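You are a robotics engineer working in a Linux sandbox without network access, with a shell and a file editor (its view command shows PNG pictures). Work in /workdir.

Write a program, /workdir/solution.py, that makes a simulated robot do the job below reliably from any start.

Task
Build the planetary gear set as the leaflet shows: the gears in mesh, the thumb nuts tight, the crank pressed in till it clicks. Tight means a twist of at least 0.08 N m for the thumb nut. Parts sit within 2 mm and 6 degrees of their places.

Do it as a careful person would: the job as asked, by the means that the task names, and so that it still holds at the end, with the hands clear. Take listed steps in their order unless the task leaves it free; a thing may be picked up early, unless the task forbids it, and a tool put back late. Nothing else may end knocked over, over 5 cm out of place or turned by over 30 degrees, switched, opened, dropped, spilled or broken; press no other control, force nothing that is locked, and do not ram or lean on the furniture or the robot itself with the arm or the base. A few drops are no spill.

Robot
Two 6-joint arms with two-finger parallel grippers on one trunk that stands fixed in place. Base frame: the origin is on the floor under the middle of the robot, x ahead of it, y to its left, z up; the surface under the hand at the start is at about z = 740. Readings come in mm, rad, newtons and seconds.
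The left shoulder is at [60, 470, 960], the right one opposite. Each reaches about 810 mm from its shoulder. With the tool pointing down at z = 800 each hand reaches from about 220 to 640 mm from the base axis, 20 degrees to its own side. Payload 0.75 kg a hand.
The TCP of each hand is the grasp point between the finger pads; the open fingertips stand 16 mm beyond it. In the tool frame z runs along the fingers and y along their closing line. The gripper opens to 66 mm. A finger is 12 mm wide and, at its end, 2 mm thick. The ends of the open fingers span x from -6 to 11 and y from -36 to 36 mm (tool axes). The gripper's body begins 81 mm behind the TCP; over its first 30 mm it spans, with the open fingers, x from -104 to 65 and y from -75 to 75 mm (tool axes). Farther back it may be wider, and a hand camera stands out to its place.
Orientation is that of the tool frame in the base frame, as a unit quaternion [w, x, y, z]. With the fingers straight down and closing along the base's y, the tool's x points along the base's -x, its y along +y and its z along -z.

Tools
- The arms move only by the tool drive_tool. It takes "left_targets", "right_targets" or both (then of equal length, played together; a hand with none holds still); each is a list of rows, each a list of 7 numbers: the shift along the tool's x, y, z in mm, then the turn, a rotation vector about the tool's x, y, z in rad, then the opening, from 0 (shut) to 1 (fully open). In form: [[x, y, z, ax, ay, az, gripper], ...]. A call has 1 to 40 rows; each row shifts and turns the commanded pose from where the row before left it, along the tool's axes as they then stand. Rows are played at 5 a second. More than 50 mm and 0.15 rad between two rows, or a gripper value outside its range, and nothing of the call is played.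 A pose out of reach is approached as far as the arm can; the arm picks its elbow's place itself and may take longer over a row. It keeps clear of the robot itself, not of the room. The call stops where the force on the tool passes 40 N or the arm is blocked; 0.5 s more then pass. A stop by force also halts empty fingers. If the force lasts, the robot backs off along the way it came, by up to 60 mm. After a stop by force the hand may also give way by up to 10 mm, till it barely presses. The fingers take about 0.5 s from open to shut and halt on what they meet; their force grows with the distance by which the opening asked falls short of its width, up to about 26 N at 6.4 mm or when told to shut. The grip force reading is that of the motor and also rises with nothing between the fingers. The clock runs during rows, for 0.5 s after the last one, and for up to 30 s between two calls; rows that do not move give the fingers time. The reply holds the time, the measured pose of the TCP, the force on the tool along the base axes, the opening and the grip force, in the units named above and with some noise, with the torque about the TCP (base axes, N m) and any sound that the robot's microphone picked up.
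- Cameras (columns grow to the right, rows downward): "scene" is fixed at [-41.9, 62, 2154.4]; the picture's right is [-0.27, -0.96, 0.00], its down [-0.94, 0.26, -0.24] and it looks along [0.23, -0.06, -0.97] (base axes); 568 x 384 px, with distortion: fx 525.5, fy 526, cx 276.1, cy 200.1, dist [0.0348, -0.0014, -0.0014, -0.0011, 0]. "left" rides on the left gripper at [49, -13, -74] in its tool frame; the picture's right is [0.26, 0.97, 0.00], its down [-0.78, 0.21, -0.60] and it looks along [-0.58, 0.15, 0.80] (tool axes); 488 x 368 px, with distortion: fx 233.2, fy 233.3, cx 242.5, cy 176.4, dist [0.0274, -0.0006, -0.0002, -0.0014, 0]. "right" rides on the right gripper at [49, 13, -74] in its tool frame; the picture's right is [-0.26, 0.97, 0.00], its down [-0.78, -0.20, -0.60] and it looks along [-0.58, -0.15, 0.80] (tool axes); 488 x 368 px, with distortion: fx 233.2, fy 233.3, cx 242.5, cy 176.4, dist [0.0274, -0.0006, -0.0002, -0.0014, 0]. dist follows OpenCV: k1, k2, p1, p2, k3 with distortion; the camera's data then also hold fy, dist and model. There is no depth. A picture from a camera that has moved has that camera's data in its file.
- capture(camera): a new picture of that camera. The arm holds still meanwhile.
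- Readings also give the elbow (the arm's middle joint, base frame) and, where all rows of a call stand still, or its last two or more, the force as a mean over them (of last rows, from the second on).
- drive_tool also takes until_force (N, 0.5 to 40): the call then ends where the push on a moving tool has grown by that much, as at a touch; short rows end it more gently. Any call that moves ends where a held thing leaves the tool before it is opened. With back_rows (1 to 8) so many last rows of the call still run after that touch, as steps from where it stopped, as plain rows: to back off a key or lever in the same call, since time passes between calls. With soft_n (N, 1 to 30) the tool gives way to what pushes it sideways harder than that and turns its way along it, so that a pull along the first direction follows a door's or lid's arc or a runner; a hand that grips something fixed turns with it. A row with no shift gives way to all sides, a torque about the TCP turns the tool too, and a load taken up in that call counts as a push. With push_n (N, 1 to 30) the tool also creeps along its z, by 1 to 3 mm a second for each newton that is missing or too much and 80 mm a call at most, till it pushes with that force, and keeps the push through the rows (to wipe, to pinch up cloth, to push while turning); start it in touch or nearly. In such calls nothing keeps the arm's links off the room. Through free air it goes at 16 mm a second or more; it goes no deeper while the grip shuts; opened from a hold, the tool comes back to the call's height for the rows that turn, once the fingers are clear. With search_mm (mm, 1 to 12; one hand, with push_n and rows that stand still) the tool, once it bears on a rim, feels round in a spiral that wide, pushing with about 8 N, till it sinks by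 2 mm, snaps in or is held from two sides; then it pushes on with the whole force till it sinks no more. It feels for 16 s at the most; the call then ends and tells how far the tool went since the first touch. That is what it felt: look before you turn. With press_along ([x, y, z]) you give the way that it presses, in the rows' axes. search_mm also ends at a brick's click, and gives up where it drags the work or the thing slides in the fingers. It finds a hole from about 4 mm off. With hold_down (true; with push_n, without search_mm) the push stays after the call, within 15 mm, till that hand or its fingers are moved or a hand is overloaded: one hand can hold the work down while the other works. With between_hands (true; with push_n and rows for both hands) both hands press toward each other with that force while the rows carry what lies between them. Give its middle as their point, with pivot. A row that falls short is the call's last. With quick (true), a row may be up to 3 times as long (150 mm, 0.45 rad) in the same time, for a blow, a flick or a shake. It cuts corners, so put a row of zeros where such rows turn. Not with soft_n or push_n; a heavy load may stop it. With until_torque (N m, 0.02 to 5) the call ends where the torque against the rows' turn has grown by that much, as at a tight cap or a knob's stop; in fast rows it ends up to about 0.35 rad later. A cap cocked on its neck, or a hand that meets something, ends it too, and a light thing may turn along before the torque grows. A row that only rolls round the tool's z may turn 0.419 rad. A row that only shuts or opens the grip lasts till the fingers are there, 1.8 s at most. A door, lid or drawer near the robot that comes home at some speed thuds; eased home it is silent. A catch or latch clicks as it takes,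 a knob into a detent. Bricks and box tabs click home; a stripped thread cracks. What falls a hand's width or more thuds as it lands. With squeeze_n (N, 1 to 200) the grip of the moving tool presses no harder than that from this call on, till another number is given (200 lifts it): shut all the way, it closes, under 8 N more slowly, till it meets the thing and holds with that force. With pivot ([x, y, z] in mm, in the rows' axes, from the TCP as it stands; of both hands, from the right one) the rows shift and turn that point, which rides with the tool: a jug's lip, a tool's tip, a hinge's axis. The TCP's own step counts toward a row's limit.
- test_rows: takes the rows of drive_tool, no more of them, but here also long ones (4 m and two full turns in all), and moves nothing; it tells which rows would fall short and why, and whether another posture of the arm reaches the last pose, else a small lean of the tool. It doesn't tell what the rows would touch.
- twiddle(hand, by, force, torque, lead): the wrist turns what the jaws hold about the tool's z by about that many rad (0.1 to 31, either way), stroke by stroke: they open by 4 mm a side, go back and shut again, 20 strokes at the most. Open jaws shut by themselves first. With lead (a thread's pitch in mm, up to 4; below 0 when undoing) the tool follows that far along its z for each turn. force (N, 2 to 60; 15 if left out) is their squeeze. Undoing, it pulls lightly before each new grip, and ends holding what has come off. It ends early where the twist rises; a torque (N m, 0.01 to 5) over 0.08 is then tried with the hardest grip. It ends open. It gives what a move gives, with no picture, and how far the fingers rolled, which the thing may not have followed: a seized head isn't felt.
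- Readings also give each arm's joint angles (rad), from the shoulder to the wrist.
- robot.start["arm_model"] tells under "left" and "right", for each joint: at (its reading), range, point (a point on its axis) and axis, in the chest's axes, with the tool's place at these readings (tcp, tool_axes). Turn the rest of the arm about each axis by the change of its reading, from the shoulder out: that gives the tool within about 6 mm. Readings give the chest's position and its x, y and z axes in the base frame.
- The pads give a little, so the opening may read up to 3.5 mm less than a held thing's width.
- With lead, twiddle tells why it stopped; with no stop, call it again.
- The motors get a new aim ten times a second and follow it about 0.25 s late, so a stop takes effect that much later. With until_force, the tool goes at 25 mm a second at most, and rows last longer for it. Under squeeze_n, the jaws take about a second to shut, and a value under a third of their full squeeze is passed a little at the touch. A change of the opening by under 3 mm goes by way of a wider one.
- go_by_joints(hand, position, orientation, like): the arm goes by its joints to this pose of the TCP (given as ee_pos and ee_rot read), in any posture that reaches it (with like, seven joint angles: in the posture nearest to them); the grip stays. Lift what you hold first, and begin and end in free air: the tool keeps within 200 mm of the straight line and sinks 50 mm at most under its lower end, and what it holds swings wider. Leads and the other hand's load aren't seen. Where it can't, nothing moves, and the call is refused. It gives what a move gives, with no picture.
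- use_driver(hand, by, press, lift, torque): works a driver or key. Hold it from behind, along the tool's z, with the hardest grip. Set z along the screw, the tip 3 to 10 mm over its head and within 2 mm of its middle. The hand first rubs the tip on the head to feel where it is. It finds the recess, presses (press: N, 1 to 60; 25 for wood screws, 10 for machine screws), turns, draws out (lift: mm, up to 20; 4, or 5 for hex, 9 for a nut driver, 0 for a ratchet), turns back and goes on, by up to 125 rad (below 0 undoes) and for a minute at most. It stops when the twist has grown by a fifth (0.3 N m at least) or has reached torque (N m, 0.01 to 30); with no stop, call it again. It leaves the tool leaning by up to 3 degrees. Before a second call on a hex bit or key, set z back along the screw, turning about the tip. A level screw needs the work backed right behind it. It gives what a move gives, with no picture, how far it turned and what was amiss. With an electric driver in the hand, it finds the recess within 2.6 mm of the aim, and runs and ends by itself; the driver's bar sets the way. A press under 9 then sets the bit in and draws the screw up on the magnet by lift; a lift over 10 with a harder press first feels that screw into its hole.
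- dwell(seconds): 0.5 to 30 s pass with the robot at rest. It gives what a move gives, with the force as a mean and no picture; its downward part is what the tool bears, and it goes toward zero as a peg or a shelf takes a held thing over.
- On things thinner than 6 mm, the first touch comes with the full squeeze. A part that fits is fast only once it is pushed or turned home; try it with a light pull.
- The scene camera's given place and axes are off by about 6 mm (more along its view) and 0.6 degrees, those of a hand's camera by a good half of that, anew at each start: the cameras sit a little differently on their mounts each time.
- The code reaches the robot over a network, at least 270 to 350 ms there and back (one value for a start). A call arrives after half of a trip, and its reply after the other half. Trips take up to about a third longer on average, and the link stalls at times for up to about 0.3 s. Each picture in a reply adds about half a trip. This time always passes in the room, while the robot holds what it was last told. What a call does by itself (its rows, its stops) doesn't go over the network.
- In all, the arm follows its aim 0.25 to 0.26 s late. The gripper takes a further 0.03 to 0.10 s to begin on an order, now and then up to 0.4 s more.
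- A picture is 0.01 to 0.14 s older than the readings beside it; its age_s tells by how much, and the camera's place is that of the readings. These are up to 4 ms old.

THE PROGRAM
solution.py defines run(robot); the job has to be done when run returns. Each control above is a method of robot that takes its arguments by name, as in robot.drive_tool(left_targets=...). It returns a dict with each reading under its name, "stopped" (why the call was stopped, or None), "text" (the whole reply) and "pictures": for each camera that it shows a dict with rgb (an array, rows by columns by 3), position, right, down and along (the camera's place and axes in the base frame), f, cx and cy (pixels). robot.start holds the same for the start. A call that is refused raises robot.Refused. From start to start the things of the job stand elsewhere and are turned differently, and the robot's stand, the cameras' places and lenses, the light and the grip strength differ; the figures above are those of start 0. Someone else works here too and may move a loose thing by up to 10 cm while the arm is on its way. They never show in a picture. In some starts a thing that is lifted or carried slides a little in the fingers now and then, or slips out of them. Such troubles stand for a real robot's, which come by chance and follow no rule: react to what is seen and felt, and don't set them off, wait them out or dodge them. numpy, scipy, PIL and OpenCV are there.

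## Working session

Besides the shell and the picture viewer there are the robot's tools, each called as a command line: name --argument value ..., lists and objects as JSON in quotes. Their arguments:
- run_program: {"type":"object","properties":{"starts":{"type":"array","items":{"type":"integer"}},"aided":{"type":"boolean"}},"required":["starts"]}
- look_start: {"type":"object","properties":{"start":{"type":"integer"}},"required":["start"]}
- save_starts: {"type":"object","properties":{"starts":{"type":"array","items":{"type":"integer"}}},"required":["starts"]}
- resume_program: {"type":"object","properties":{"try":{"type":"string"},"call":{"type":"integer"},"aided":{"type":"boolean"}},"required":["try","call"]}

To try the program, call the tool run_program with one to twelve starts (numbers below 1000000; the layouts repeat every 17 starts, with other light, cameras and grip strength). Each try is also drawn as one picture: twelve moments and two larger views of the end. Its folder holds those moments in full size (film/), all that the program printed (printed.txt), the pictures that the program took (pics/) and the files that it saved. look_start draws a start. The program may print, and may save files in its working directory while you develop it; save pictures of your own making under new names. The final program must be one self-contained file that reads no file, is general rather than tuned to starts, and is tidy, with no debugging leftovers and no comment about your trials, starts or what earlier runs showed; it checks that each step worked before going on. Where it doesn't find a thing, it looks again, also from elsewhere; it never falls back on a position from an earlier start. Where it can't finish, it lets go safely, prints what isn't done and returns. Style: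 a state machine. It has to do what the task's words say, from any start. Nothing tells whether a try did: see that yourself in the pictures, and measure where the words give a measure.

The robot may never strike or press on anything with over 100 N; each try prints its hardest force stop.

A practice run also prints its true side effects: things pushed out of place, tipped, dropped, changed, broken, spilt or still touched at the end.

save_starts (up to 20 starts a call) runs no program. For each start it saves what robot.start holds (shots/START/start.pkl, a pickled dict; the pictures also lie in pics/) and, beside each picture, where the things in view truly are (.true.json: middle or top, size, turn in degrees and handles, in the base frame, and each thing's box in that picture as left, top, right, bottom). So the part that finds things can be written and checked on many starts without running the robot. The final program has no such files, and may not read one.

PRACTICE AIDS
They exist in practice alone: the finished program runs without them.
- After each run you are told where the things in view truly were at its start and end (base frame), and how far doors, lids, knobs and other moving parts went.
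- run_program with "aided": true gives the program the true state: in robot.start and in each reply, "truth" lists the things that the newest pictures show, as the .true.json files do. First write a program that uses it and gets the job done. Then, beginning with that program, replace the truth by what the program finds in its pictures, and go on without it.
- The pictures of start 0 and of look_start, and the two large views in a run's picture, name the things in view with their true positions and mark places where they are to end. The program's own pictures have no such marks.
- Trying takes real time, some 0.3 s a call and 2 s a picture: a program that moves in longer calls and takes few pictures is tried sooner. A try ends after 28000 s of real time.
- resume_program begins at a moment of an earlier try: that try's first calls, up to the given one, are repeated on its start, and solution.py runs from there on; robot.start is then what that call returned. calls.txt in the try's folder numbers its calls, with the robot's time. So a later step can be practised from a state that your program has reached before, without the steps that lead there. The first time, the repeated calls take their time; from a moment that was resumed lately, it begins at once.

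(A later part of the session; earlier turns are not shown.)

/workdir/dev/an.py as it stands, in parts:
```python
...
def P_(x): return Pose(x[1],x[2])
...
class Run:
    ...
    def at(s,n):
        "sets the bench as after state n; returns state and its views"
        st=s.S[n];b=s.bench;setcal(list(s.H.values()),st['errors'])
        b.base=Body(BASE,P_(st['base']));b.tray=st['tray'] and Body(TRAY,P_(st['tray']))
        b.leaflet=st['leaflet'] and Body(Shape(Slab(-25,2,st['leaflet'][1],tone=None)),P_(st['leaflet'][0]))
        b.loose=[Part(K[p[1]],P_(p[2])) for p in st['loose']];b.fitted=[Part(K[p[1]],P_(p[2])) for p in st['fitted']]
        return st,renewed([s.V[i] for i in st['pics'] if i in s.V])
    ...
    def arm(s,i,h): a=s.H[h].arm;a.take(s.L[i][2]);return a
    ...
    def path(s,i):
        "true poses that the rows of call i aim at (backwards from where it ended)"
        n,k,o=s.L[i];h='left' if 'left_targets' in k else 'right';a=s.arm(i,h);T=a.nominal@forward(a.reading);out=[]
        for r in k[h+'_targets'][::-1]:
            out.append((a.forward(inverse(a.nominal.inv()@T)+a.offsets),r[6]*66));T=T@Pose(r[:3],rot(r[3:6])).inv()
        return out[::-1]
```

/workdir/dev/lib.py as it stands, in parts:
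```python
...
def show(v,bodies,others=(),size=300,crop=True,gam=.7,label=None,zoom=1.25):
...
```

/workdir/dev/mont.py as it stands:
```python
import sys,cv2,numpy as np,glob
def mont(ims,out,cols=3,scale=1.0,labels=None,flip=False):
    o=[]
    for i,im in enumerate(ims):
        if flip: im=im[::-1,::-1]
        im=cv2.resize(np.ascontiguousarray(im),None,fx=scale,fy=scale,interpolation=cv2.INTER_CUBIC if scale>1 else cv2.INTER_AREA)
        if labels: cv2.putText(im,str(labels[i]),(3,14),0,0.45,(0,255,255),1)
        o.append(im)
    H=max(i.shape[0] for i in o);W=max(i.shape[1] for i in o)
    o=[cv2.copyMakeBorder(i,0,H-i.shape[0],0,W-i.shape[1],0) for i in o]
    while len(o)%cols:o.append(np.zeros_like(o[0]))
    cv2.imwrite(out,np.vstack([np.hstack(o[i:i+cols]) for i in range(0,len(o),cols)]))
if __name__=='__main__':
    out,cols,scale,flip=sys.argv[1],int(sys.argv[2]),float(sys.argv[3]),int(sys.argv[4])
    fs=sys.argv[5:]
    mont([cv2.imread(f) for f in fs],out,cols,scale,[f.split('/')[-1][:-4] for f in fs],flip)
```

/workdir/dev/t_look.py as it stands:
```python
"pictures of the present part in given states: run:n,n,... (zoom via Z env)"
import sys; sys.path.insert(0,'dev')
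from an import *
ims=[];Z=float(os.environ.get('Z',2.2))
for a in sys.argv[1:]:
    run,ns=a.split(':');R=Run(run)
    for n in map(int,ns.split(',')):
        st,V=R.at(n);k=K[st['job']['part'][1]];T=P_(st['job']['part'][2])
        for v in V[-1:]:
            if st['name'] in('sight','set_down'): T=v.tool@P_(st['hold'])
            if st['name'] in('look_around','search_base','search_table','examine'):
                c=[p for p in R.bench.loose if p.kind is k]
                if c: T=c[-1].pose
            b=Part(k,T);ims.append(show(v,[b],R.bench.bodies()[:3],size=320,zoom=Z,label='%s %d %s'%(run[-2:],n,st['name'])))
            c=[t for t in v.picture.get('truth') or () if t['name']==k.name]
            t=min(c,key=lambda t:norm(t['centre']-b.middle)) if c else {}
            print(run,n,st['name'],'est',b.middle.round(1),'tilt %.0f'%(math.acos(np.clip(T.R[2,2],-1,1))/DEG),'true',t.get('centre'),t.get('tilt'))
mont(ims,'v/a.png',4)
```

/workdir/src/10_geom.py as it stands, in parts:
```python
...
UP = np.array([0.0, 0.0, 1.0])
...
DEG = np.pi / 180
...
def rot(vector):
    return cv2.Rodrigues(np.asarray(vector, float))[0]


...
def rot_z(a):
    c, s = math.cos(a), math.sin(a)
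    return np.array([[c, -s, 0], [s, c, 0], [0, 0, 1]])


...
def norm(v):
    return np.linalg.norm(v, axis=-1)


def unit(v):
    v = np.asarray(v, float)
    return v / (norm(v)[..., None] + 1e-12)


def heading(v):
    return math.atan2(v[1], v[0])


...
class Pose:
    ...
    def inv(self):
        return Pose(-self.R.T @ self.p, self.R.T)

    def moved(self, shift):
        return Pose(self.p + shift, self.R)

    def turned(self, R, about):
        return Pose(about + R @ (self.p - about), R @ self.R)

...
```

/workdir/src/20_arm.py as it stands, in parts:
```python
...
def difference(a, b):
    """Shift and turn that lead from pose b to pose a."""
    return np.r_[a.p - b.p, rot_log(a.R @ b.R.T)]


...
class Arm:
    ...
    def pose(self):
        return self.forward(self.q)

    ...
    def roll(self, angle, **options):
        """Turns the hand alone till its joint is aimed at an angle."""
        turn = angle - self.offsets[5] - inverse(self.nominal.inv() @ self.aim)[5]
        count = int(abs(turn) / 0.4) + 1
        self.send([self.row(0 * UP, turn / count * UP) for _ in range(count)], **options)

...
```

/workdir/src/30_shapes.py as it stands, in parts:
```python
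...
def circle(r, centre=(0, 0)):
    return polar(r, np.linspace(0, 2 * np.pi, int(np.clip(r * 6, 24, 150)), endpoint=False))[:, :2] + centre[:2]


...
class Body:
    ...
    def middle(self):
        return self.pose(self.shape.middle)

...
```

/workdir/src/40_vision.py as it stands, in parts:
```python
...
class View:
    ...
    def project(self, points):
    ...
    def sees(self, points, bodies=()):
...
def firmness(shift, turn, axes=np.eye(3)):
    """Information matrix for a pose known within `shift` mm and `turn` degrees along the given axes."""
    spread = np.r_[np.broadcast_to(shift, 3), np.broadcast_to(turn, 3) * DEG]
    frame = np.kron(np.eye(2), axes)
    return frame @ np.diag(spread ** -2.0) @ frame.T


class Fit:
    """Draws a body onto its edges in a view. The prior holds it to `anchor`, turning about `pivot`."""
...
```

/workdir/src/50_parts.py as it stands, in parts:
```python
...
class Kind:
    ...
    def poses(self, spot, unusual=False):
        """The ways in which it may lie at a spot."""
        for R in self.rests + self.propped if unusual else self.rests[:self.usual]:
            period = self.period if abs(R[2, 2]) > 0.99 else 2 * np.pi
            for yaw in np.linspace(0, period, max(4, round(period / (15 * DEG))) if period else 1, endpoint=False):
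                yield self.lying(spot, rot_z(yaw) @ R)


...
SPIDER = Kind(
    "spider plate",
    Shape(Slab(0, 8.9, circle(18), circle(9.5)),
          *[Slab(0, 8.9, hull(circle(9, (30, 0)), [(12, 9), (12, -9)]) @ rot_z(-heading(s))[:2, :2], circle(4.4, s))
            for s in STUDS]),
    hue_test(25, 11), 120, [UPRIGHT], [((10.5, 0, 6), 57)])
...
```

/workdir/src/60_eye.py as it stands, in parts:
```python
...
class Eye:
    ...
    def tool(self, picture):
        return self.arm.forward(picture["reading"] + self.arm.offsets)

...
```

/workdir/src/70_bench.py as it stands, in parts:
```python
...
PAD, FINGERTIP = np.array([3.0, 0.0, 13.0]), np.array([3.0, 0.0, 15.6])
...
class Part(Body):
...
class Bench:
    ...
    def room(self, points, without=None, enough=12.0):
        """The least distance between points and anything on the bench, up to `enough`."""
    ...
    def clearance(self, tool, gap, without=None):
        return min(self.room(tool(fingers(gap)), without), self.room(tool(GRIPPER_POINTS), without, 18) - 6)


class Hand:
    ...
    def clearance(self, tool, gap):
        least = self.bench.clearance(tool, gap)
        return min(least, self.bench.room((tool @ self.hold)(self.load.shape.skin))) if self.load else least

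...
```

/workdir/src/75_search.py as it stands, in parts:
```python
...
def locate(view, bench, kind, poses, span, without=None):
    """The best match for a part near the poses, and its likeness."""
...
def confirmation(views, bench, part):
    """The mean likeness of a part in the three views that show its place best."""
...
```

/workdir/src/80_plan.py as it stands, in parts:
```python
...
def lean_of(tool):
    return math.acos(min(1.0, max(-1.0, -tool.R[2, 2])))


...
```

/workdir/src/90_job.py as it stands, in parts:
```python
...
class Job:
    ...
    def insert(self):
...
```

```bash
cd /workdir && export OMP_NUM_THREADS=1; python - <<'E'
import sys; sys.path.insert(0,'dev')
from an import *
R=Run('027_start112');ims=[]
for n in 148,149:
    st,V=R.at(n);b=R.bench
    sp=Part(SPIDER,Pose([642,-326,740],rot_z(0)))
    for v in V:
        im=show(v,[sp],crop=False,size=488,label=str(n))
        lp=b.leaflet.shape.slabs[0].loops[0]
        for a,c in zip(lp,np.roll(lp,1,0)):
            px=v.project(b.leaflet.pose(np.c_[np.linspace(a,c,80),np.zeros(80)]))
            for u in px: cv2.circle(im,(int(487-u[0]),int(367-u[1])),1,(0,0,255),-1)
        ims.append(im);print(v.sees(sp.middle[None],[b.leaflet]),norm(v.camera.p-sp.middle))
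print(b.leaflet.pose(np.c_[lp,np.zeros(4)]),b.room(sp.pose(sp.shape.skin)))
mont(ims,'/tmp/m.png',2,1.3)
E
python dev/t_look.py 027_start110:150,153,156,159,163,165,168,171,222,226,227,229
```

```text
[ True] 202.73487338228463
[ True] 352.3124577391409
[ True] 339.6954899321552
[False] 326.6346026751398
[[ 611.09  195.48  735.67]
 [ 623.25 -287.82  735.67]
 [ 791.25 -283.59 1025.48]
 [ 779.08  199.71 1025.48]] 2.0
027_start110 150 approach est [ 525.  -367.8  744.3] tilt 0 true None None
027_start110 153 sight est [392.1  28.4 824.4] tilt 0 true None None
027_start110 156 sight est [390.7  27.3 821.6] tilt 0 true None None
027_start110 159 sight est [391.5  29.5 825.5] tilt 0 true None None
027_start110 163 set_down est [532.1 -57.3 759.8] tilt 0 true None None
027_start110 165 approach est [519.8 -55.3 744.5] tilt 0 true None None
027_start110 168 approach est [532.9 -56.3 744.4] tilt 0 true None None
027_start110 171 sight est [392.3  29.5 824.9] tilt 0 true None None
027_start110 222 sight est [401.4  18.5 840.8] tilt 1 true None None
027_start110 226 inspect est [401.7  17.4 818.7] tilt 0 true None None
027_start110 227 examine est [401.6  17.1 818.8] tilt 0 true None None
027_start110 229 inspect est [401.5  17.5 818.8] tilt 0 true None None
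```

View /tmp/m.png

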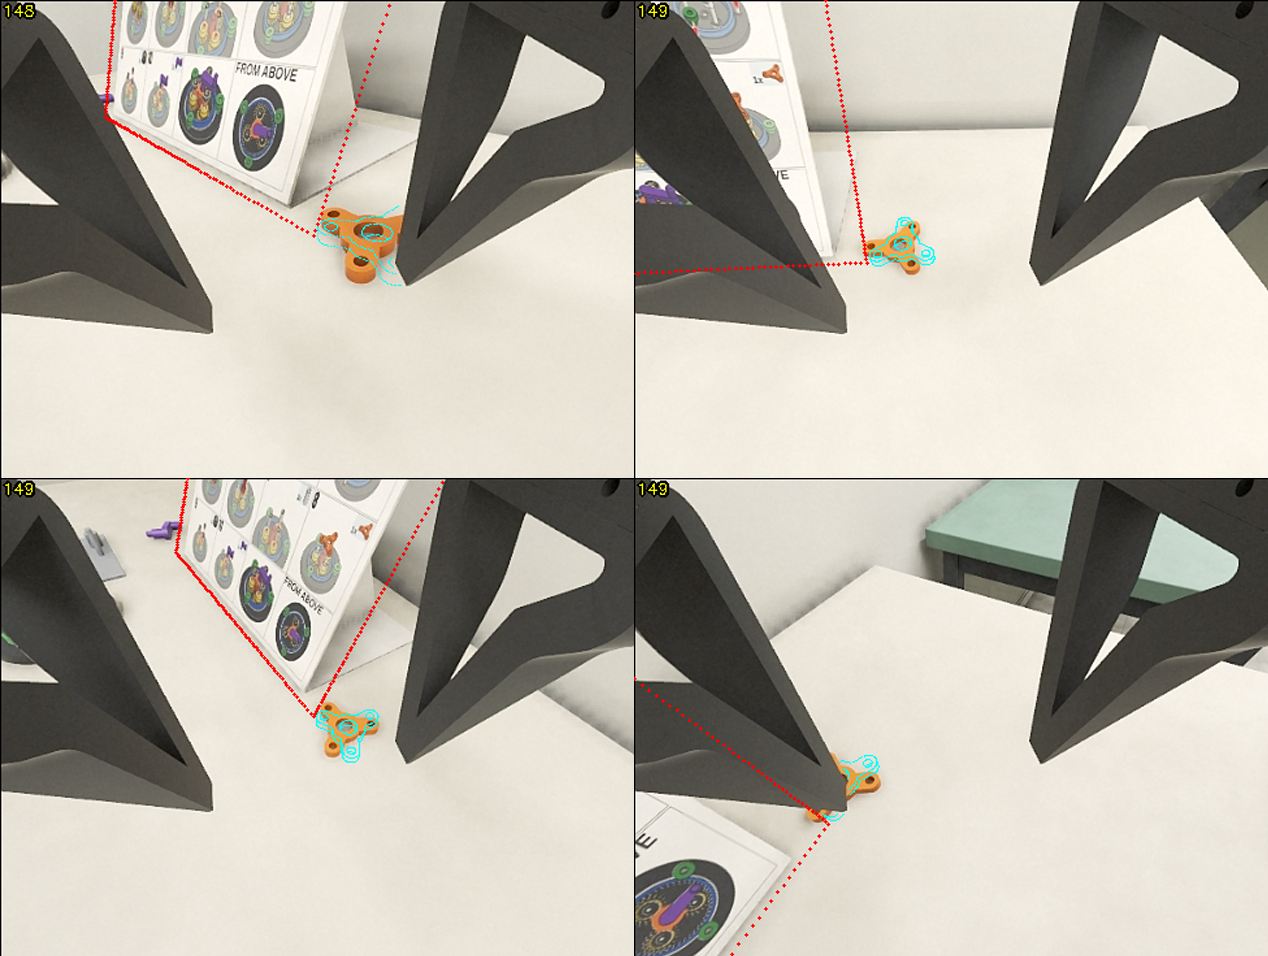

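View /workdir/v/a.png

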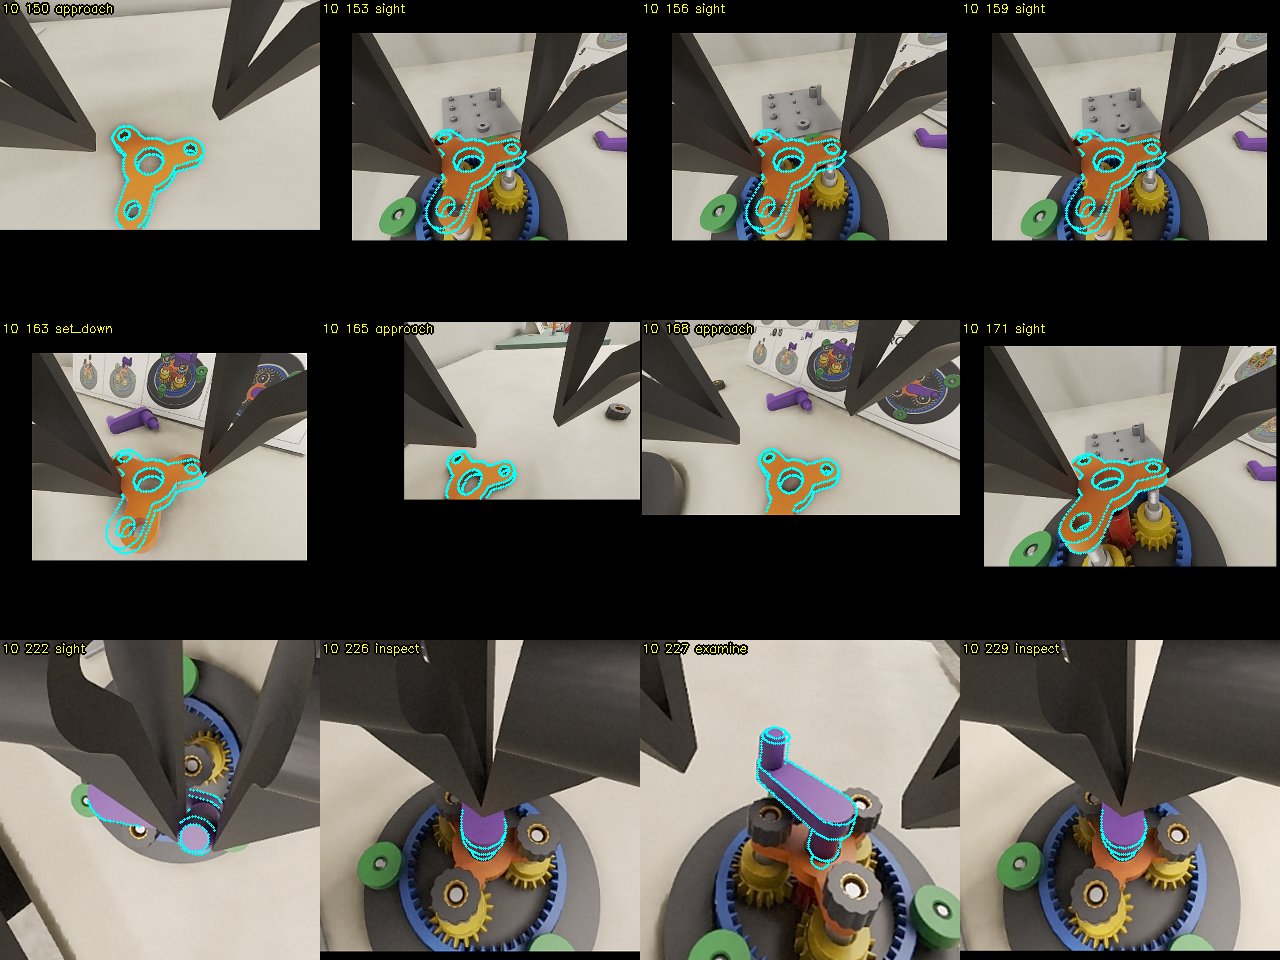

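```bash
cd /workdir && export OMP_NUM_THREADS=1; python - <<'E'
import sys; sys.path.insert(0,'dev')
from an import *
import lib
R=Run('027_start112');_,V=R.at(149);b=R.bench
s,p=locate(V[0],b,SPIDER,list(SPIDER.poses(np.array([642,-326,740.]),False)),20);print(s,p.middle,b.room(p.pose(p.shape.skin)),confirmation(V,b,p))
R=Run('027_start110')
for n in 151,163,165,166,168,169:
    st,_=R.at(n);print(n,st['name'],P_(st['job']['part'][2]).p, heading(P_(st['job']['part'][2]).R[:,0])/DEG)
    for i in st['calls']:
        nm,k,o=R.L[i];a=R.arm(i,'right');print('  ',nm,len(k.get('right_targets',[])),a.pose(PAD),'lean %.0f'%(lean_of(a.pose)/DEG),'gap',a.gap,o['right_ft_force'],o['stopped'],'clear %.1f'%R.bench.clearance(a.pose,a.gap),a.q)
E
sed -n 110,225p src/20_arm.py; cat src/80_plan.py; cat src/50_parts.py
```

```text
0.9564032697547684 [ 639.71 -313.51  744.41] -5.881787014914906 0.8695111647421108
151 grasp [ 523.68 -360.4   739.88] -80.13460225703305
   drive_tool 10 [ 526.39 -371.47  746.49] lean 10 gap 65.9 [-6.1, -2.0, 4.0] None clear 5.0 [ 0.22  0.63  1.71 -0.02  0.62  0.06]
   drive_tool 1 [ 525.57 -371.02  745.34] lean 10 gap 65.9 [2.5, 0.7, 1.6] None clear 3.9 [ 0.22  0.64  1.71 -0.02  0.62  0.06]
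   drive_tool 3 [ 525.11 -371.84  745.24] lean 10 gap 55.9 [-3.8, -1.4, 0.4] None clear 3.7 [ 0.22  0.64  1.71 -0.02  0.62  0.06]
163 set_down [526.48 -51.55 740.  ] -45.000000000000014
   drive_tool 5 [533.9  -58.95 747.8 ] lean 10 gap 54.5 [-11.0, -12.0, 3.3] None clear -1.2 [ 0.72  1.17  0.61  0.01  1.19 -0.07]
   drive_tool 3 [533.89 -58.99 745.17] lean 10 gap 54.5 [-12.2, -10.9, 3.3] None clear -1.2 [ 0.72  1.18  0.61  0.01  1.19 -0.07]
   drive_tool 3 [534.21 -59.32 744.96] lean 10 gap 61.5 [6.1, 5.8, -1.7] None clear 1.8 [ 0.72  1.18  0.61  0.01  1.19 -0.07]
165 approach [526.41 -51.82 740.05] -152.56862024440974
   drive_tool 9 [530.45 -61.82 788.56] lean 15 gap 65.5 [13.4, 13.1, -3.7] None clear 12.0 [ 0.71  0.97  0.89  0.02  1.02 -0.08]
   drive_tool 20 [487.64 -82.75 788.21] lean 15 gap 65.5 [-4.9, -5.5, 2.3] None clear 12.0 [ 0.83  1.11  0.63 -0.25  1.51  1.94]
166 grasp [526.41 -51.82 740.05] -152.56862024440974
   drive_tool 12 [500.67 -70.41 808.34] lean 14 gap 65.5 [-2.6, -2.2, -0.6] stopped in row 7 (right hand): the force on the tool passed its limit at 40 N (the readings are from after the stop); the commanded pose is now the measured one clear 12.0 [ 0.82  1.18  0.4  -0.24  1.61  1.92]
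168 approach [526.61 -52.3  739.96] -32.5800466959899
   drive_tool 22 [534.78 -58.82 807.53] lean 22 gap 65.5 [12.6, 12.6, -3.3] None clear 12.0 [ 0.68  0.88  1.03  0.15  0.87 -0.39]
   go_by_joints 0 [535.18 -59.26 807.38] lean 22 gap 65.5 [0.6, -0.3, -1.2] None clear 12.0 [ 0.68  0.88  1.03  0.14  0.87 -0.39]
169 grasp [526.61 -52.3  739.96] -32.5800466959899
   drive_tool 12 [537.31 -57.61 747.34] lean 20 gap 65.5 [2.0, 1.0, 1.3] None clear 5.2 [ 0.68  1.02  0.96  0.14  0.84 -0.4 ]
   drive_tool 1 [535.21 -58.95 745.52] lean 19 gap 65.5 [13.8, 10.5, -5.5] None clear 3.3 [ 0.68  1.02  0.97  0.14  0.84 -0.4 ]
   drive_tool 1 [533.95 -59.54 744.76] lean 19 gap 65.5 [-6.7, -6.1, 0.0] None clear 2.5 [ 0.68  1.02  0.97  0.15  0.84 -0.4 ]
   drive_tool 1 [535.04 -58.93 744.8 ] lean 20 gap 65.5 [-7.0, -5.5, 2.3] None clear 2.7 [ 0.68  1.02  0.97  0.14  0.83 -0.4 ]
   drive_tool 1 [534.79 -58.81 745.12] lean 20 gap 65.5 [1.6, 1.3, -4.9] None clear 3.0 [ 0.68  1.02  0.97  0.14  0.83 -0.4 ]
   drive_tool 1 [534.75 -58.81 745.11] lean 20 gap 65.5 [-8.2, -7.3, 1.8] None clear 3.0 [ 0.68  1.02  0.97  0.14  0.83 -0.4 ]
   drive_tool 1 [534.84 -58.81 745.11] lean 20 gap 65.5 [-6.1, -5.1, 2.6] None clear 3.0 [ 0.68  1.02  0.97  0.14  0.83 -0.4 ]
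   drive_tool 1 [534.93 -58.82 745.11] lean 20 gap 65.5 [-5.2, -4.8, 2.6] None clear 3.0 [ 0.68  1.02  0.97  0.14  0.83 -0.4 ]
   drive_tool 1 [534.92 -58.96 745.02] lean 20 gap 65.5 [-11.2, -8.7, 3.7] None clear 2.9 [ 0.68  1.02  0.97  0.14  0.84 -0.4 ]
   drive_tool 1 [534.86 -58.8  744.79] lean 20 gap 65.5 [-11.5, -9.8, 2.9] None clear 2.7 [ 0.68  1.02  0.97  0.14  0.84 -0.4 ]
   drive_tool 3 [535.41 -58.14 745.06] lean 20 gap 55.9 [8.8, 8.5, -0.1] None clear 2.9 [ 0.68  1.02  0.97  0.15  0.83 -0.4 ]
    def efforts(self):
        """The joints' torques, in N mm, beyond what holds up the arm."""
        wrench = np.r_[self.reply[self.side + "_ft_force"], 1000 * np.array(self.reply[self.side + "_ft_torque"])]
        return -jacobian(self.reading).T @ wrench

    def guess_aim(self):
        ahead = self.lead(self.q, STILL) + self.efforts / STIFFNESS * [0.4, 1, 1, 1, 1, 1]
        self.aim, self.aim_known = self.nominal @ forward(self.reading + ahead), False

    def synchronise(self):
        """Makes the robot's commanded pose known again. The hand must be in free air."""
        aim = self.nominal @ forward(self.reading + self.lead(self.q, STILL))
        self.take(self.robot.go_by_joints(hand=self.side, position=aim.p.tolist(), orientation=to_quaternion(aim.R)))
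        self.aim, self.aim_known = aim, True

    def row(self, shift, turn):
        """A row, rounded as the robot rounds it, by which the aim is moved on."""
        shift, turn = np.round(shift, 1), np.round(turn / DEG, 2) * DEG
        self.aim = self.aim @ Pose(shift, rot(turn))
        return [*shift.tolist(), *turn.tolist(), float(np.clip(self.opening / FULL_GAP, 0, 1))]

    def send(self, rows, **options):
        for first in range(0, len(rows), 40):
            self.take(self.robot.drive_tool(**{self.side + "_targets": rows[first:first + 40]}, **options))
            if self.reply["stopped"]:
                self.aim, self.aim_known = self.nominal @ forward(self.reading), False
                raise Interrupted(self.reply["stopped"])
            if "out of reach" in self.reply["text"]:
                self.balks.append(self.q)
                self.guess_aim()
                raise Interrupted("out of reach")

    def rows(self, steps):
        """The rows for steps of (true joint angles, way of each joint, gap)."""
        rows = []
        for q, self.way, self.opening in steps:
            goal = self.nominal @ forward(q - self.offsets + self.lead(q, self.way))
            change = difference(goal, self.aim)
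            for left in range(int(max(norm(change[:3]) / 49, norm(change[3:]) / 0.148)) + 1, 0, -1):
                step = self.aim.inv() @ self.aim.toward(goal, 1 / left)
                rows.append(self.row(step.p, rot_log(step.R)))
        return rows

    def play(self, steps):
        self.send(self.rows(steps))

    def roll(self, angle, **options):
        """Turns the hand alone till its joint is aimed at an angle."""
        turn = angle - self.offsets[5] - inverse(self.nominal.inv() @ self.aim)[5]
        count = int(abs(turn) / 0.4) + 1
        self.send([self.row(0 * UP, turn / count * UP) for _ in range(count)], **options)

    def follow(self, path, gap=None, gentle=False, learn=True, keep=0):
        """Goes along joint angles, one set a row, and eases into the last. The gap changes after `keep` rows."""
        gap = self.opening if gap is None else gap
        path = np.array([self.q, *path])
        last = path[-1] - path[-2]
        if np.abs(last).max() > 0.006:
            path = np.vstack([path[:-1], path[-1] - 0.35 * last, path[-1] - 0.08 * last, path[-1]])
        if gentle and np.abs(path[1] - path[0]).max() > 0.012:
            path = np.vstack([path[0], path[0] + [[0.15], [0.5]] * (path[1] - path[0]), path[1:]])
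        steps = []
        for k in range(1, len(path)):
            moving = np.ptp(path[max(0, k - 5):k + 2], axis=0) > 0.0005
            steps.append((path[k], np.sign(path[k] - path[k - 1]) * moving, gap if k > keep else self.opening))
        self.play([(path[0], 0.8 * steps[0][1], steps[0][2])] * gentle + steps)
        if learn and self.aim_known:
            miss = np.clip(path[-1] - self.q, -0.006, 0.006)
            self.trim += 0.15 * miss * [self.way > 0, self.way < 0]

    def line(self, start, goal, speed):
        change = difference(goal, start)
        count = int(max(norm(change[:3]) / (speed / 5), norm(change[3:]) / 0.13)) + 1
        return [self.inverse(start.toward(goal, (k + 1) / count)) for k in range(count)]

    def move(self, goal, speed=100, gap=None, learn=True):
        """Goes to a pose on a straight line, at `speed` mm a second."""
        self.follow(self.line(self.pose, goal, speed), gap, True, learn)

    def settle(self, goal, point, within=0.4, tries=16):
        """Nudges the arm till a point that rides with the tool is where it would be in the goal pose."""
        wanted = self.inverse(goal)
        for attempt in range(tries):
            miss, off = goal(point) - self.pose(point), wanted - self.q
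            if norm(miss[:2]) < within * (1 + attempt / 8) and abs(miss[2]) < 1 + attempt / 10 and np.abs(off).max() < 0.012 + attempt / 1000:
                return
            way = np.sign(off) * (np.abs(off) > 0.008) * [0, 0, 0, 1, 1, 1]
            q = np.where(way, wanted, np.r_[self.q[:3], wanted[3:] - np.clip(off[3:], -0.004, 0.004)])
            miss, outward = goal(point) - self.forward(q)(point), polar(1, q[0])
            change = np.linalg.solve(jacobian(q)[:3, :3], miss)
            change[0] *= abs(miss @ np.cross(UP, outward)) > 0.6 * within
            change[1:] *= abs(miss @ outward) > 0.6 * within or abs(miss[2]) > 0.8
            self.play([(q + np.r_[change, 0, 0, 0], way + np.r_[np.sign(change), 0, 0, 0], self.opening)])

    def rock(self, tool, point, size, twist):
        """Leans lightly on the load at a tool pose, while the wrist swings a point about and turns the load round it."""
        q = self.inverse(tool)
        swing, lean = np.linalg.inv(jacobian(q)[:2, 3:5]), -3 / jacobian(q)[2, 1]
        path = [q]
        for k in range(1, 14):
            turned = self.inverse(tool.turned(rot_z(twist * math.sin(k * np.pi / 7)), tool(point)))
            path.append(turned + np.r_[0, 0, 0, swing @ polar(size, k)[:2], 0])
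        path = np.array([*path, q]) + lean * SINKING
        self.play([(q, np.r_[0, 1, 0, np.sign(step[3:])], self.opening) for q, step in zip(path[1:], np.diff(path, axis=0))])

    def bend(self, force):
        """How far the joints' aim has to be set off for the tool to exert a force."""
        return jacobian(self.q)[:3].T @ force / STIFFNESS

    def grip(self, gap, weight=0.0):
        """Lets the joints go slack and moves the fingers. With a weight over 1 the arm then bears down."""
        self.play([(self.q, STILL, self.opening), (self.q, STILL, gap), (self.q, STILL, gap)])
        if weight:
            self.play([(self.q, weight * SINKING, gap)])


# ---------------------------------------------------------------- choosing grips

Plan = namedtuple("Plan", "cost hand source grasp width opening")


def spun(pose, angles):
    return [pose @ Pose(R=rot_z(a)) for a in angles]


def lean_of(tool):
    return math.acos(min(1.0, max(-1.0, -tool.R[2, 2])))


@lru_cache(None)
def grasps_of(kind, upright):
    """For each grip and side of the hand, the tool poses in the part's frame in which only the pads touch it."""
    found = []
    for grip, side, lean in product(kind.grips, (1, -1), [0] if upright else range(-180, 180, 5)):
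        grasp = Pose(grip.point, grip.axes @ tool_axes(side * np.pi / 2, lean * DEG)) @ Pose(-PAD * [not upright, 1, 1])
        if kind.shape.distance(grasp(fingers(grip.width + 3))).min() > 0.5:
            room = kind.shape.distance(grasp(fingers(grip.width + 5))).min()
            found.append((grip._replace(cost=grip.cost + 2 * max(0, 1.8 - room)), side, grasp))
    return found


class Planner:
    """Chooses hand, grip and tool poses for taking one part somewhere."""

    def __init__(self, hands, bench, part):
        self.hands, self.bench, self.part, self.kind = hands, bench, part, part.kind
        self.pick = lru_cache(None)(self.pick)

    def best(self, hand, tools, gap, least=0.4, reach=REACH):
        """The cost and the number of the best of some tool poses, each to be reached from above."""
        arm, best = hand.arm, (np.inf, None)
        for strain, k in sorted((arm.strain(tool, reach) + 8 * tool.R[2, 1] ** 2, k) for k, tool in enumerate(tools)):
            if strain >= best[0] - 0.3:
                break
            room = self.bench.clearance(tools[k], gap, self.part)
            way_up = (self.bench.clearance(tools[k].moved(rise * UP), gap, self.part) > least for rise in (35, 70))
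            if room > least and arm.strain(tools[k].moved(40 * UP), reach) < np.inf and all(way_up):
                best = min(best, (strain + max(0, 3 / (room - least + 0.4) - 0.6), k), key=lambda option: option[0])
        return best

    def grasps(self, source, target):
        """The grasps that suit both ends of the way. A nut for a stud is held on the tool's axis."""
        frames = self.frames(source)[:2]
        for grip, side, grasp in grasps_of(self.kind, self.kind is NUT and target.p[2] > TABLE + PIN_TOP):
            if side < 0 and grip.point[0] == 0 and self.kind is not CRANK and abs(target.R[2, 2]) > 0.99:
                continue
            ends = target @ grasp, min((frame @ grasp for frame in frames), key=lean_of)
            if all(lean_of(tool) < 58 * DEG and abs(tool.R[2, 1]) < 0.5 for tool in ends):
                yield grip.cost + sum(2 * lean_of(tool) ** 2 for tool in ends), grasp, grip.width

    def frames(self, pose):
        """The turns of a part about its axis that offer the fingers the same grips."""
        if self.kind.period > 1:
            return spun(pose, np.arange(0, 6.28, self.kind.period))
        if abs(pose.R[2, 2]) > 0.95:
            return spun(pose, TURNS)
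        level = math.atan2(-pose.R[2, 0], pose.R[2, 1])
        return spun(pose, [level + tilt * DEG + flip for tilt in (0, -12, 12, -24, 24) for flip in (0, np.pi)])

    def pick(self, hand, source, grasp, width):
        """The cost of picking the part up with a grasp, and the frame and the opening for it."""
        frames = self.frames(source)
        for spare in 12, 6:
            opening = min(FULL_GAP, width + spare)
            cost, k = self.best(hand, [frame @ grasp for frame in frames], opening)
            if cost < 2:
                break
        return cost, frames[k or 0], opening

    def transfer(self, source, targets, limit=np.inf):
        """The best plan for taking the part from one pose to any of the targets, or None."""
        best = Plan(limit, None, None, None, 0, 0)
        for cost, grasp, width in sorted(self.grasps(source, targets[0]), key=lambda option: option[0]):
            for hand in self.hands if cost < best.cost - 0.2 else ():
                pick, frame, opening = self.pick(hand, source, grasp, width)
                if cost + pick < best.cost:
                    total = cost + pick + self.best(hand, [target @ grasp for target in targets], width + 3)[0]
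                    if total < best.cost:
                        best = Plan(total, hand, frame, grasp, width, opening)
        return best if best.hand else None


# ---------------------------------------------------------------- the gear set

STUDS = polar(30, np.arange(3) * 120 * DEG)
PINS = polar(65.5, (60 + np.arange(3) * 120) * DEG)
CENTRE = np.zeros((1, 3))
STUD_TOP, PIN_TOP, PLATE_TOP = 70.7, 39.5, 16.0

BASE = Shape(
    Slab(0.3, PLATE_TOP, circle(81.85), tone=DARK),
    *[Slab(PLATE_TOP, STUD_TOP, circle(3.6, s), tone=None) for s in STUDS],
    *[Slab(58.5, 69.6, circle(4, s), tone=BRIGHT) for s in STUDS],
    *[Slab(PLATE_TOP, 38.5, circle(4, p), tone=None) for p in PINS],
    marks=[rim(circle(11.2), PLATE_TOP, DARK), *[rim(circle(6, s), 17.9, BRIGHT) for s in STUDS],
           *[rim(circle(3.87, p), 38.5, BRIGHT) for p in PINS]],
    creases=0)

TRAY_TOP, PEG_TOP = 6.0, 13.0
TRAY_PEGS = np.array([[-48.5, y, PEG_TOP] for y in (-67.5, -22.5, 22.5, 67.5)])
TRAY = Shape(
    Slab(0, TRAY_TOP, np.array([[-71.5, -89], [71.5, -89], [71.5, 89], [-71.5, 89]]), tone=DARK),
    *[Slab(TRAY_TOP, PEG_TOP, circle(3, peg), tone=None) for peg in TRAY_PEGS],
    *[Slab(TRAY_TOP, 11, circle(2, (0.5, y)), tone=None) for y in TRAY_PEGS[1:, 1]],
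    Slab(TRAY_TOP, 18, circle(11, (0.5, -67.5)), tone=None),
    Slab(TRAY_TOP, 29, circle(11, (53, 40.5)), tone=None),
    Slab(TRAY_TOP, 52, circle(4, (53, -1.5)), tone=None),
    marks=[rim(circle(4.3, (0.5, -67.5)), 18, DARK), rim(circle(5.2, (53, 40.5)), 29, DARK)],
    creases=0)


def hue_test(hue, width, saturation=0.33):
    return lambda h, s, v: (np.abs(wrap(h - hue, 360)) < width) & (s > saturation) & (s * v > 0.05)


Grip = namedtuple("Grip", "point width cost axes", defaults=[0, np.eye(3)])
END_TO_END = rot_y(np.pi / 2)
UPRIGHT, INVERTED, ON_SIDE = (0, 0, -1), (0, 0, 1), (0, 1, 0)


class Kind:
    """A sort of part. Its frame has z up, as assembled, and the origin under its axis.

    colour: test on hue, saturation and value, taken relative to the table
    period: the turn about z, in degrees, after which it looks the same (0: round)
    rests:  the directions in which gravity points when it lies still; the first `usual` ones are tried first
    grips:  each a point that the fingertips pinch, the width there, a cost and axes whose x is the closing line
    teeth:  whether its second slab has teeth, whose edges the `guide` shape leaves out
    """

    def __init__(self, name, shape, colour, period, rests, grips, coloured=True, usual=1, teeth=False):
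        self.name, self.shape, self.colour, self.coloured = name, shape, colour, coloured
        self.guide = Shape(shape.slabs[0], shape.slabs[1].plain(), *shape.slabs[2:], marks=[shape.marks]) if teeth else shape
        self.period, self.grips, self.usual = period * DEG, [Grip(*grip) for grip in grips], usual
        self.rests = [Rotation.align_vectors([-UP], [unit(down)])[0].as_matrix() for down in rests]
        if UPRIGHT in rests and len(rests) > 1:
            self.grips.append(Grip(shape.height / 2 * UP, shape.height, 3, END_TO_END))
        self.reversible = UPRIGHT in rests and INVERTED not in rests
        tilts = (12, 32) if self.reversible else (12, 32, 148) if UPRIGHT in rests else range(40, 141, 25)
        self.propped = [rot_x(a * DEG) @ rot_z(b * DEG) for a in tilts for b in np.arange(0, max(period, 1), 30)]

    def lying(self, spot, R):
        """Its pose when it lies turned by R with its middle over a spot."""
        middle = R @ self.shape.middle
        return Pose(spot - [middle[0], middle[1], (self.shape.skin @ R[2]).min()], R)

    def places(self, spot, R):
        return [self.lying(spot, rot_z(yaw) @ R) for yaw in TURNS]

    def equivalents(self, pose):
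        """A pose and, for a part that lies on its side and is alike at both ends, the reverse of it."""
        return [pose] + [pose @ Pose(self.shape.height * UP, DOWN)] * (self.reversible and abs(float(pose.R[2, 2])) < 0.5)

    def rest_like(self, pose):
        return max(self.rests, key=lambda R: R[2] @ pose.R[2])

    def poses(self, spot, unusual=False):
        """The ways in which it may lie at a spot."""
        for R in self.rests + self.propped if unusual else self.rests[:self.usual]:
            period = self.period if abs(R[2, 2]) > 0.99 else 2 * np.pi
            for yaw in np.linspace(0, period, max(4, round(period / (15 * DEG))) if period else 1, endpoint=False):
                yield self.lying(spot, rot_z(yaw) @ R)


BEARING = Kind(
    "ball bearing",
    Shape(Slab(0, 6.5, circle(11), circle(4), tone=None), creases=0,
          marks=[rim(circle(11), 6.6, COLOURED), rim(circle(8.96), 7, DARK), rim(circle(6), 6.6, BRIGHT)]),
    lambda h, s, v: s < 0.4, 0, [UPRIGHT, ON_SIDE], [((0, 0, 4), 22), ((0, 0, 5.6), 22, 1.2)], coloured=False)
RING = Kind(
    "ring gear",
    Shape(Slab(0, 13.8, circle(56.3), circle(50.8)), Slab(1.2, 12, circle(53), toothed(48, (50.8, 2), (47, 0.75)))),
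    hue_test(224, 20), 7.5, [UPRIGHT], [((51.4, 0, 6), 9.3)], teeth=True)
ROLLER = Kind(
    "guide roller",
    Shape(Slab(0, 11.9, circle(9), circle(4.3)), Slab(11.9, 20.9, circle(13.55), circle(4.3))),
    hue_test(123, 35), 0, [UPRIGHT, ON_SIDE, INVERTED, (0, 1, -0.38)], [((0, 0, 16.3), 27)])
PLANET = Kind(
    "planet gear",
    Shape(Slab(0, 1.55, circle(15), circle(11), tone=None),
          Slab(1.55, 11.6, toothed(18, (15.55, 1.02), (17.6, 1.4), (19.62, 0.48)), circle(11)),
          Slab(7.75, 23.1, circle(14), circle(7.14))),
    hue_test(50, 14), 20, [UPRIGHT, ON_SIDE, INVERTED, (0, 1, 0.48)], [((0, 0, 17.5), 28), ((0, 0, 19), 28, 1.2)], teeth=True)
SUN = Kind(
    "sun gear",
    Shape(Slab(0, 6, circle(3.9)), Slab(7.85, 17.5, toothed(12, (9.4, 1.07), (11.6, 1.33), (13.54, 0.41))),
          Slab(6, 35, circle(9)), Slab(35, 46.8, circle(9), circle(5.13))),
    hue_test(1, 13), 30, [UPRIGHT, (0, 1, 0.15), INVERTED], [((0, 0, 38), 18), ((0, 0, 42), 18, 1.2)], teeth=True)
SLEEVE = Kind(
    "spacer sleeve", Shape(Slab(0, 25.6, circle(6.5), circle(4.17)), marks=[rim(circle(4.17), 25.4, DARK)]),
    lambda h, s, v: (s < 0.25) & (v > 0.55), 0, [UPRIGHT, ON_SIDE], [((0, 0, 21.5), 13)], coloured=False)
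SPIDER = Kind(
    "spider plate",
    Shape(Slab(0, 8.9, circle(18), circle(9.5)),
          *[Slab(0, 8.9, hull(circle(9, (30, 0)), [(12, 9), (12, -9)]) @ rot_z(-heading(s))[:2, :2], circle(4.4, s))
            for s in STUDS]),
    hue_test(25, 11), 120, [UPRIGHT], [((10.5, 0, 6), 57)])
NUT = Kind(
    "thumb nut",
    Shape(Slab(0, 2.2, circle(8), tone=None), Slab(2.2, 14, toothed(12, (11.27, 2.6), (11.94, 1)), tone=DARK),
          marks=[rim(circle(5.78), 14, BRIGHT), rim(circle(8), 0, BRIGHT)], creases=0),
    lambda h, s, v: (v < 0.75) & (s < 0.33) | hue_test(38, 15)(h, s, v), 30, [UPRIGHT, ON_SIDE, INVERTED], [((0, 0, 7), 23.8)],
    coloured=False, teeth=True)
CRANK = Kind(
    "crank",
    Shape(Slab(0, 1.4, circle(3.3)), Slab(1.4, 12, circle(4.7)), Slab(12, 32, circle(7.8)),
          Slab(32, 42, hull(circle(10.9), circle(8, (42, 0)))),
          Slab(42, 60, circle(7, (42, 0))), Slab(60, 61.9, circle(5, (42, 0)))),
    hue_test(274, 25, 0.22), 360, [(0.09, 1, 0), (0.09, -1, 0), (-0.38, 0, 0.92), (0.56, 0, -0.83)],
    [((21, 0, 37), 10, 0.5, END_TO_END),
     *[(point, width, cost + bool(a), rot_z(a * DEG)) for point, width, cost in [((42, 0, 53), 14, 0), ((0, 0, 22), 15.6, 1.2)]
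       for a in (0, -25, 25, 90)]], usual=4)

KINDS = [RING, PLANET, ROLLER, SUN, SPIDER, CRANK, NUT, BEARING, SLEEVE]

# The leaflet's steps, with the heights at which a part first meets its place, is let go and is home.
Step = namedtuple("Step", "kind site entry depth seat")
STEPS = [Step(kind, site, *heights) for kind, sites, *heights in [
    (BEARING, STUDS, STUD_TOP, 18, 18),
    (BEARING, CENTRE, PLATE_TOP, 15.4, 11),
    (RING, CENTRE, 20, 17.7, 16.2),
    (ROLLER, PINS, PIN_TOP, 19.3, 19.3),
    (PLANET, STUDS, 30.5, 17.8, 17.8),
    (SUN, CENTRE, 25, 11.8, 11.8),
    (SLEEVE, STUDS, STUD_TOP, 25.5, 25),
    (SPIDER, CENTRE, STUD_TOP, 50.7, 50.7),
    (NUT, STUDS, STUD_TOP, 67, 59.7),
    (CRANK, CENTRE, 58.8, 49.3, 47.8)] for site in sites]
```

```bash
cd /workdir && export OMP_NUM_THREADS=1; python - <<'E'
import sys; sys.path.insert(0,'dev')
from an import *
import lib
R=Run('027_start110');ims=[]
for n in 153,163:
    st,V=R.at(n);v=V[-1];e=v.tool@P_(R.S[151]['hold']);ax=np.c_[unit(np.cross(v.tool.R[:, 1], UP)), v.tool.R[:, 1], UP];print(v.gap)
    t=time.time();F=[]
    for a,b,x,z in product((-15,0,15),(-10,0,10),(-3,0,3),(0,-3)):
        p=e.turned(rot(a*DEG*ax[:,1])@rot_z(b*DEG),v.tool(PAD)).moved(ax@[x,0,z])
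        f=Fit(v,Body(SPIDER.shape,p),firmness((2,1,3),(5,5,6),ax),(),(8,6,4,3,2,1.5));F.append((f.quality,(a,b,x,z),f))
    F.sort(key=lambda x:-x[0]);print(time.time()-t)
    for q,s,f in F[:6]:
        d=difference(f.pose@Pose(e.inv()(v.tool(PAD))),Pose(v.tool(PAD),e.R));print(round(q,2),s,d[:3]@ax,d[3:]@ax/DEG)
    print(sum(q>.8 for q,_,_ in F))
    ims.append(show(v,[Part(SPIDER,F[0][2].pose)],size=500,zoom=1.5))
mont(ims,'/tmp/m.png',2)
E
cat dev/t_load.py dev/loads.py
```

```text
54.7
1.933469533920288
0.93 (15, 10, 0, 0) [ 2.48 -0.15 -0.42] [-0.29  0.06  9.75]
0.93 (0, 10, 0, 0) [ 2.49 -0.15 -0.43] [-0.31  0.04  9.74]
0.92 (0, 10, 3, 0) [ 2.57 -0.16 -0.54] [-0.32  0.03  9.74]
0.92 (-15, 10, 3, -3) [ 2.63 -0.16 -0.61] [-0.3   0.04  9.74]
0.92 (0, 10, 3, -3) [ 2.62 -0.16 -0.59] [-0.29  0.05  9.75]
0.92 (-15, 10, 3, 0) [ 2.58 -0.16 -0.55] [-0.33  0.02  9.73]
7
54.5
1.860170602798462
0.97 (-15, 10, 0, -3) [ 2.68 -0.13  0.19] [ 0.58  0.41 12.45]
0.97 (-15, 10, 3, -3) [ 2.76 -0.14  0.1 ] [ 0.57  0.41 12.45]
0.97 (-15, 10, 3, 0) [ 2.71 -0.14  0.16] [ 0.57  0.41 12.44]
0.97 (0, 10, 3, -3) [ 2.75 -0.14  0.11] [ 0.58  0.42 12.45]
0.97 (0, 10, 0, 0) [ 2.62 -0.13  0.27] [ 0.58  0.41 12.45]
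0.97 (-15, 10, 0, 0) [ 2.63 -0.13  0.26] [ 0.57  0.4  12.44]
7
"collects sight pictures with truth into /tmp/loads_<run>.pkl"
import sys; sys.path.insert(0,'dev')
from t_nut import *
for run in sys.argv[1:]:
    R=Run(run);D=[]
    for n in R.find('sight'):
        st,V=R.at(n);v=V[0];k=K[st['job']['part'][1]];e=P_(st['job']['load_fits'][0]);held=v.tool@P_(st['hold']);tr=v.picture['truth']
        tb=[t['centre'] for t in tr if 'base' in t['name']]
        c=[(np.array(t['centre'])-tb[0]+[0,0,35]+[*R.bench.base.pose.p[:2],740],t['tilt']) for t in tr if t['name']==k.name and tb]
        c=min(c,key=lambda x:norm(x[0]-held(k.shape.middle))) if c else None
        if c and norm(c[0]-held(k.shape.middle))>15: c=None
        p={a:b for a,b in v.picture.items() if a not in('eye','rd','note','truth')};D.append((run,n,k.name,p,(v.camera.p,v.camera.R),(v.tool.p,v.tool.R),v.gap,(e.p,e.R),c))
        if c and k not in(SPIDER,CRANK):
            de,dh=c[0]-e(k.shape.middle),c[0]-held(k.shape.middle)
            if max(norm(de),norm(dh))>1.9 or c[1]>2: print(run[-2:],n,SH[k.name],'true-exp',de,'true-fit',dh,'tilt',c[1],'q %.2f %.2f'%(st['job']['load_fits'][1][2],st['job']['load_fits'][2][2]))
    pickle.dump(D,open(f'/tmp/loads_{run}.pkl','wb'))
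import sys; sys.path.insert(0,'dev')
from t_nut import *
def loads(kind=None,pat='*'):
    for f in sorted(glob.glob(f'/tmp/loads_{pat}.pkl')):
        for run,n,name,p,cam,tool,gap,e,c in pickle.load(open(f,'rb')):
            if kind is None or SH[name] in kind: yield run[1:3]+'_'+run[9:]+':%d'%n,K[name],View(p,Pose(*cam),Pose(*tool),gap),Pose(*e),c
```

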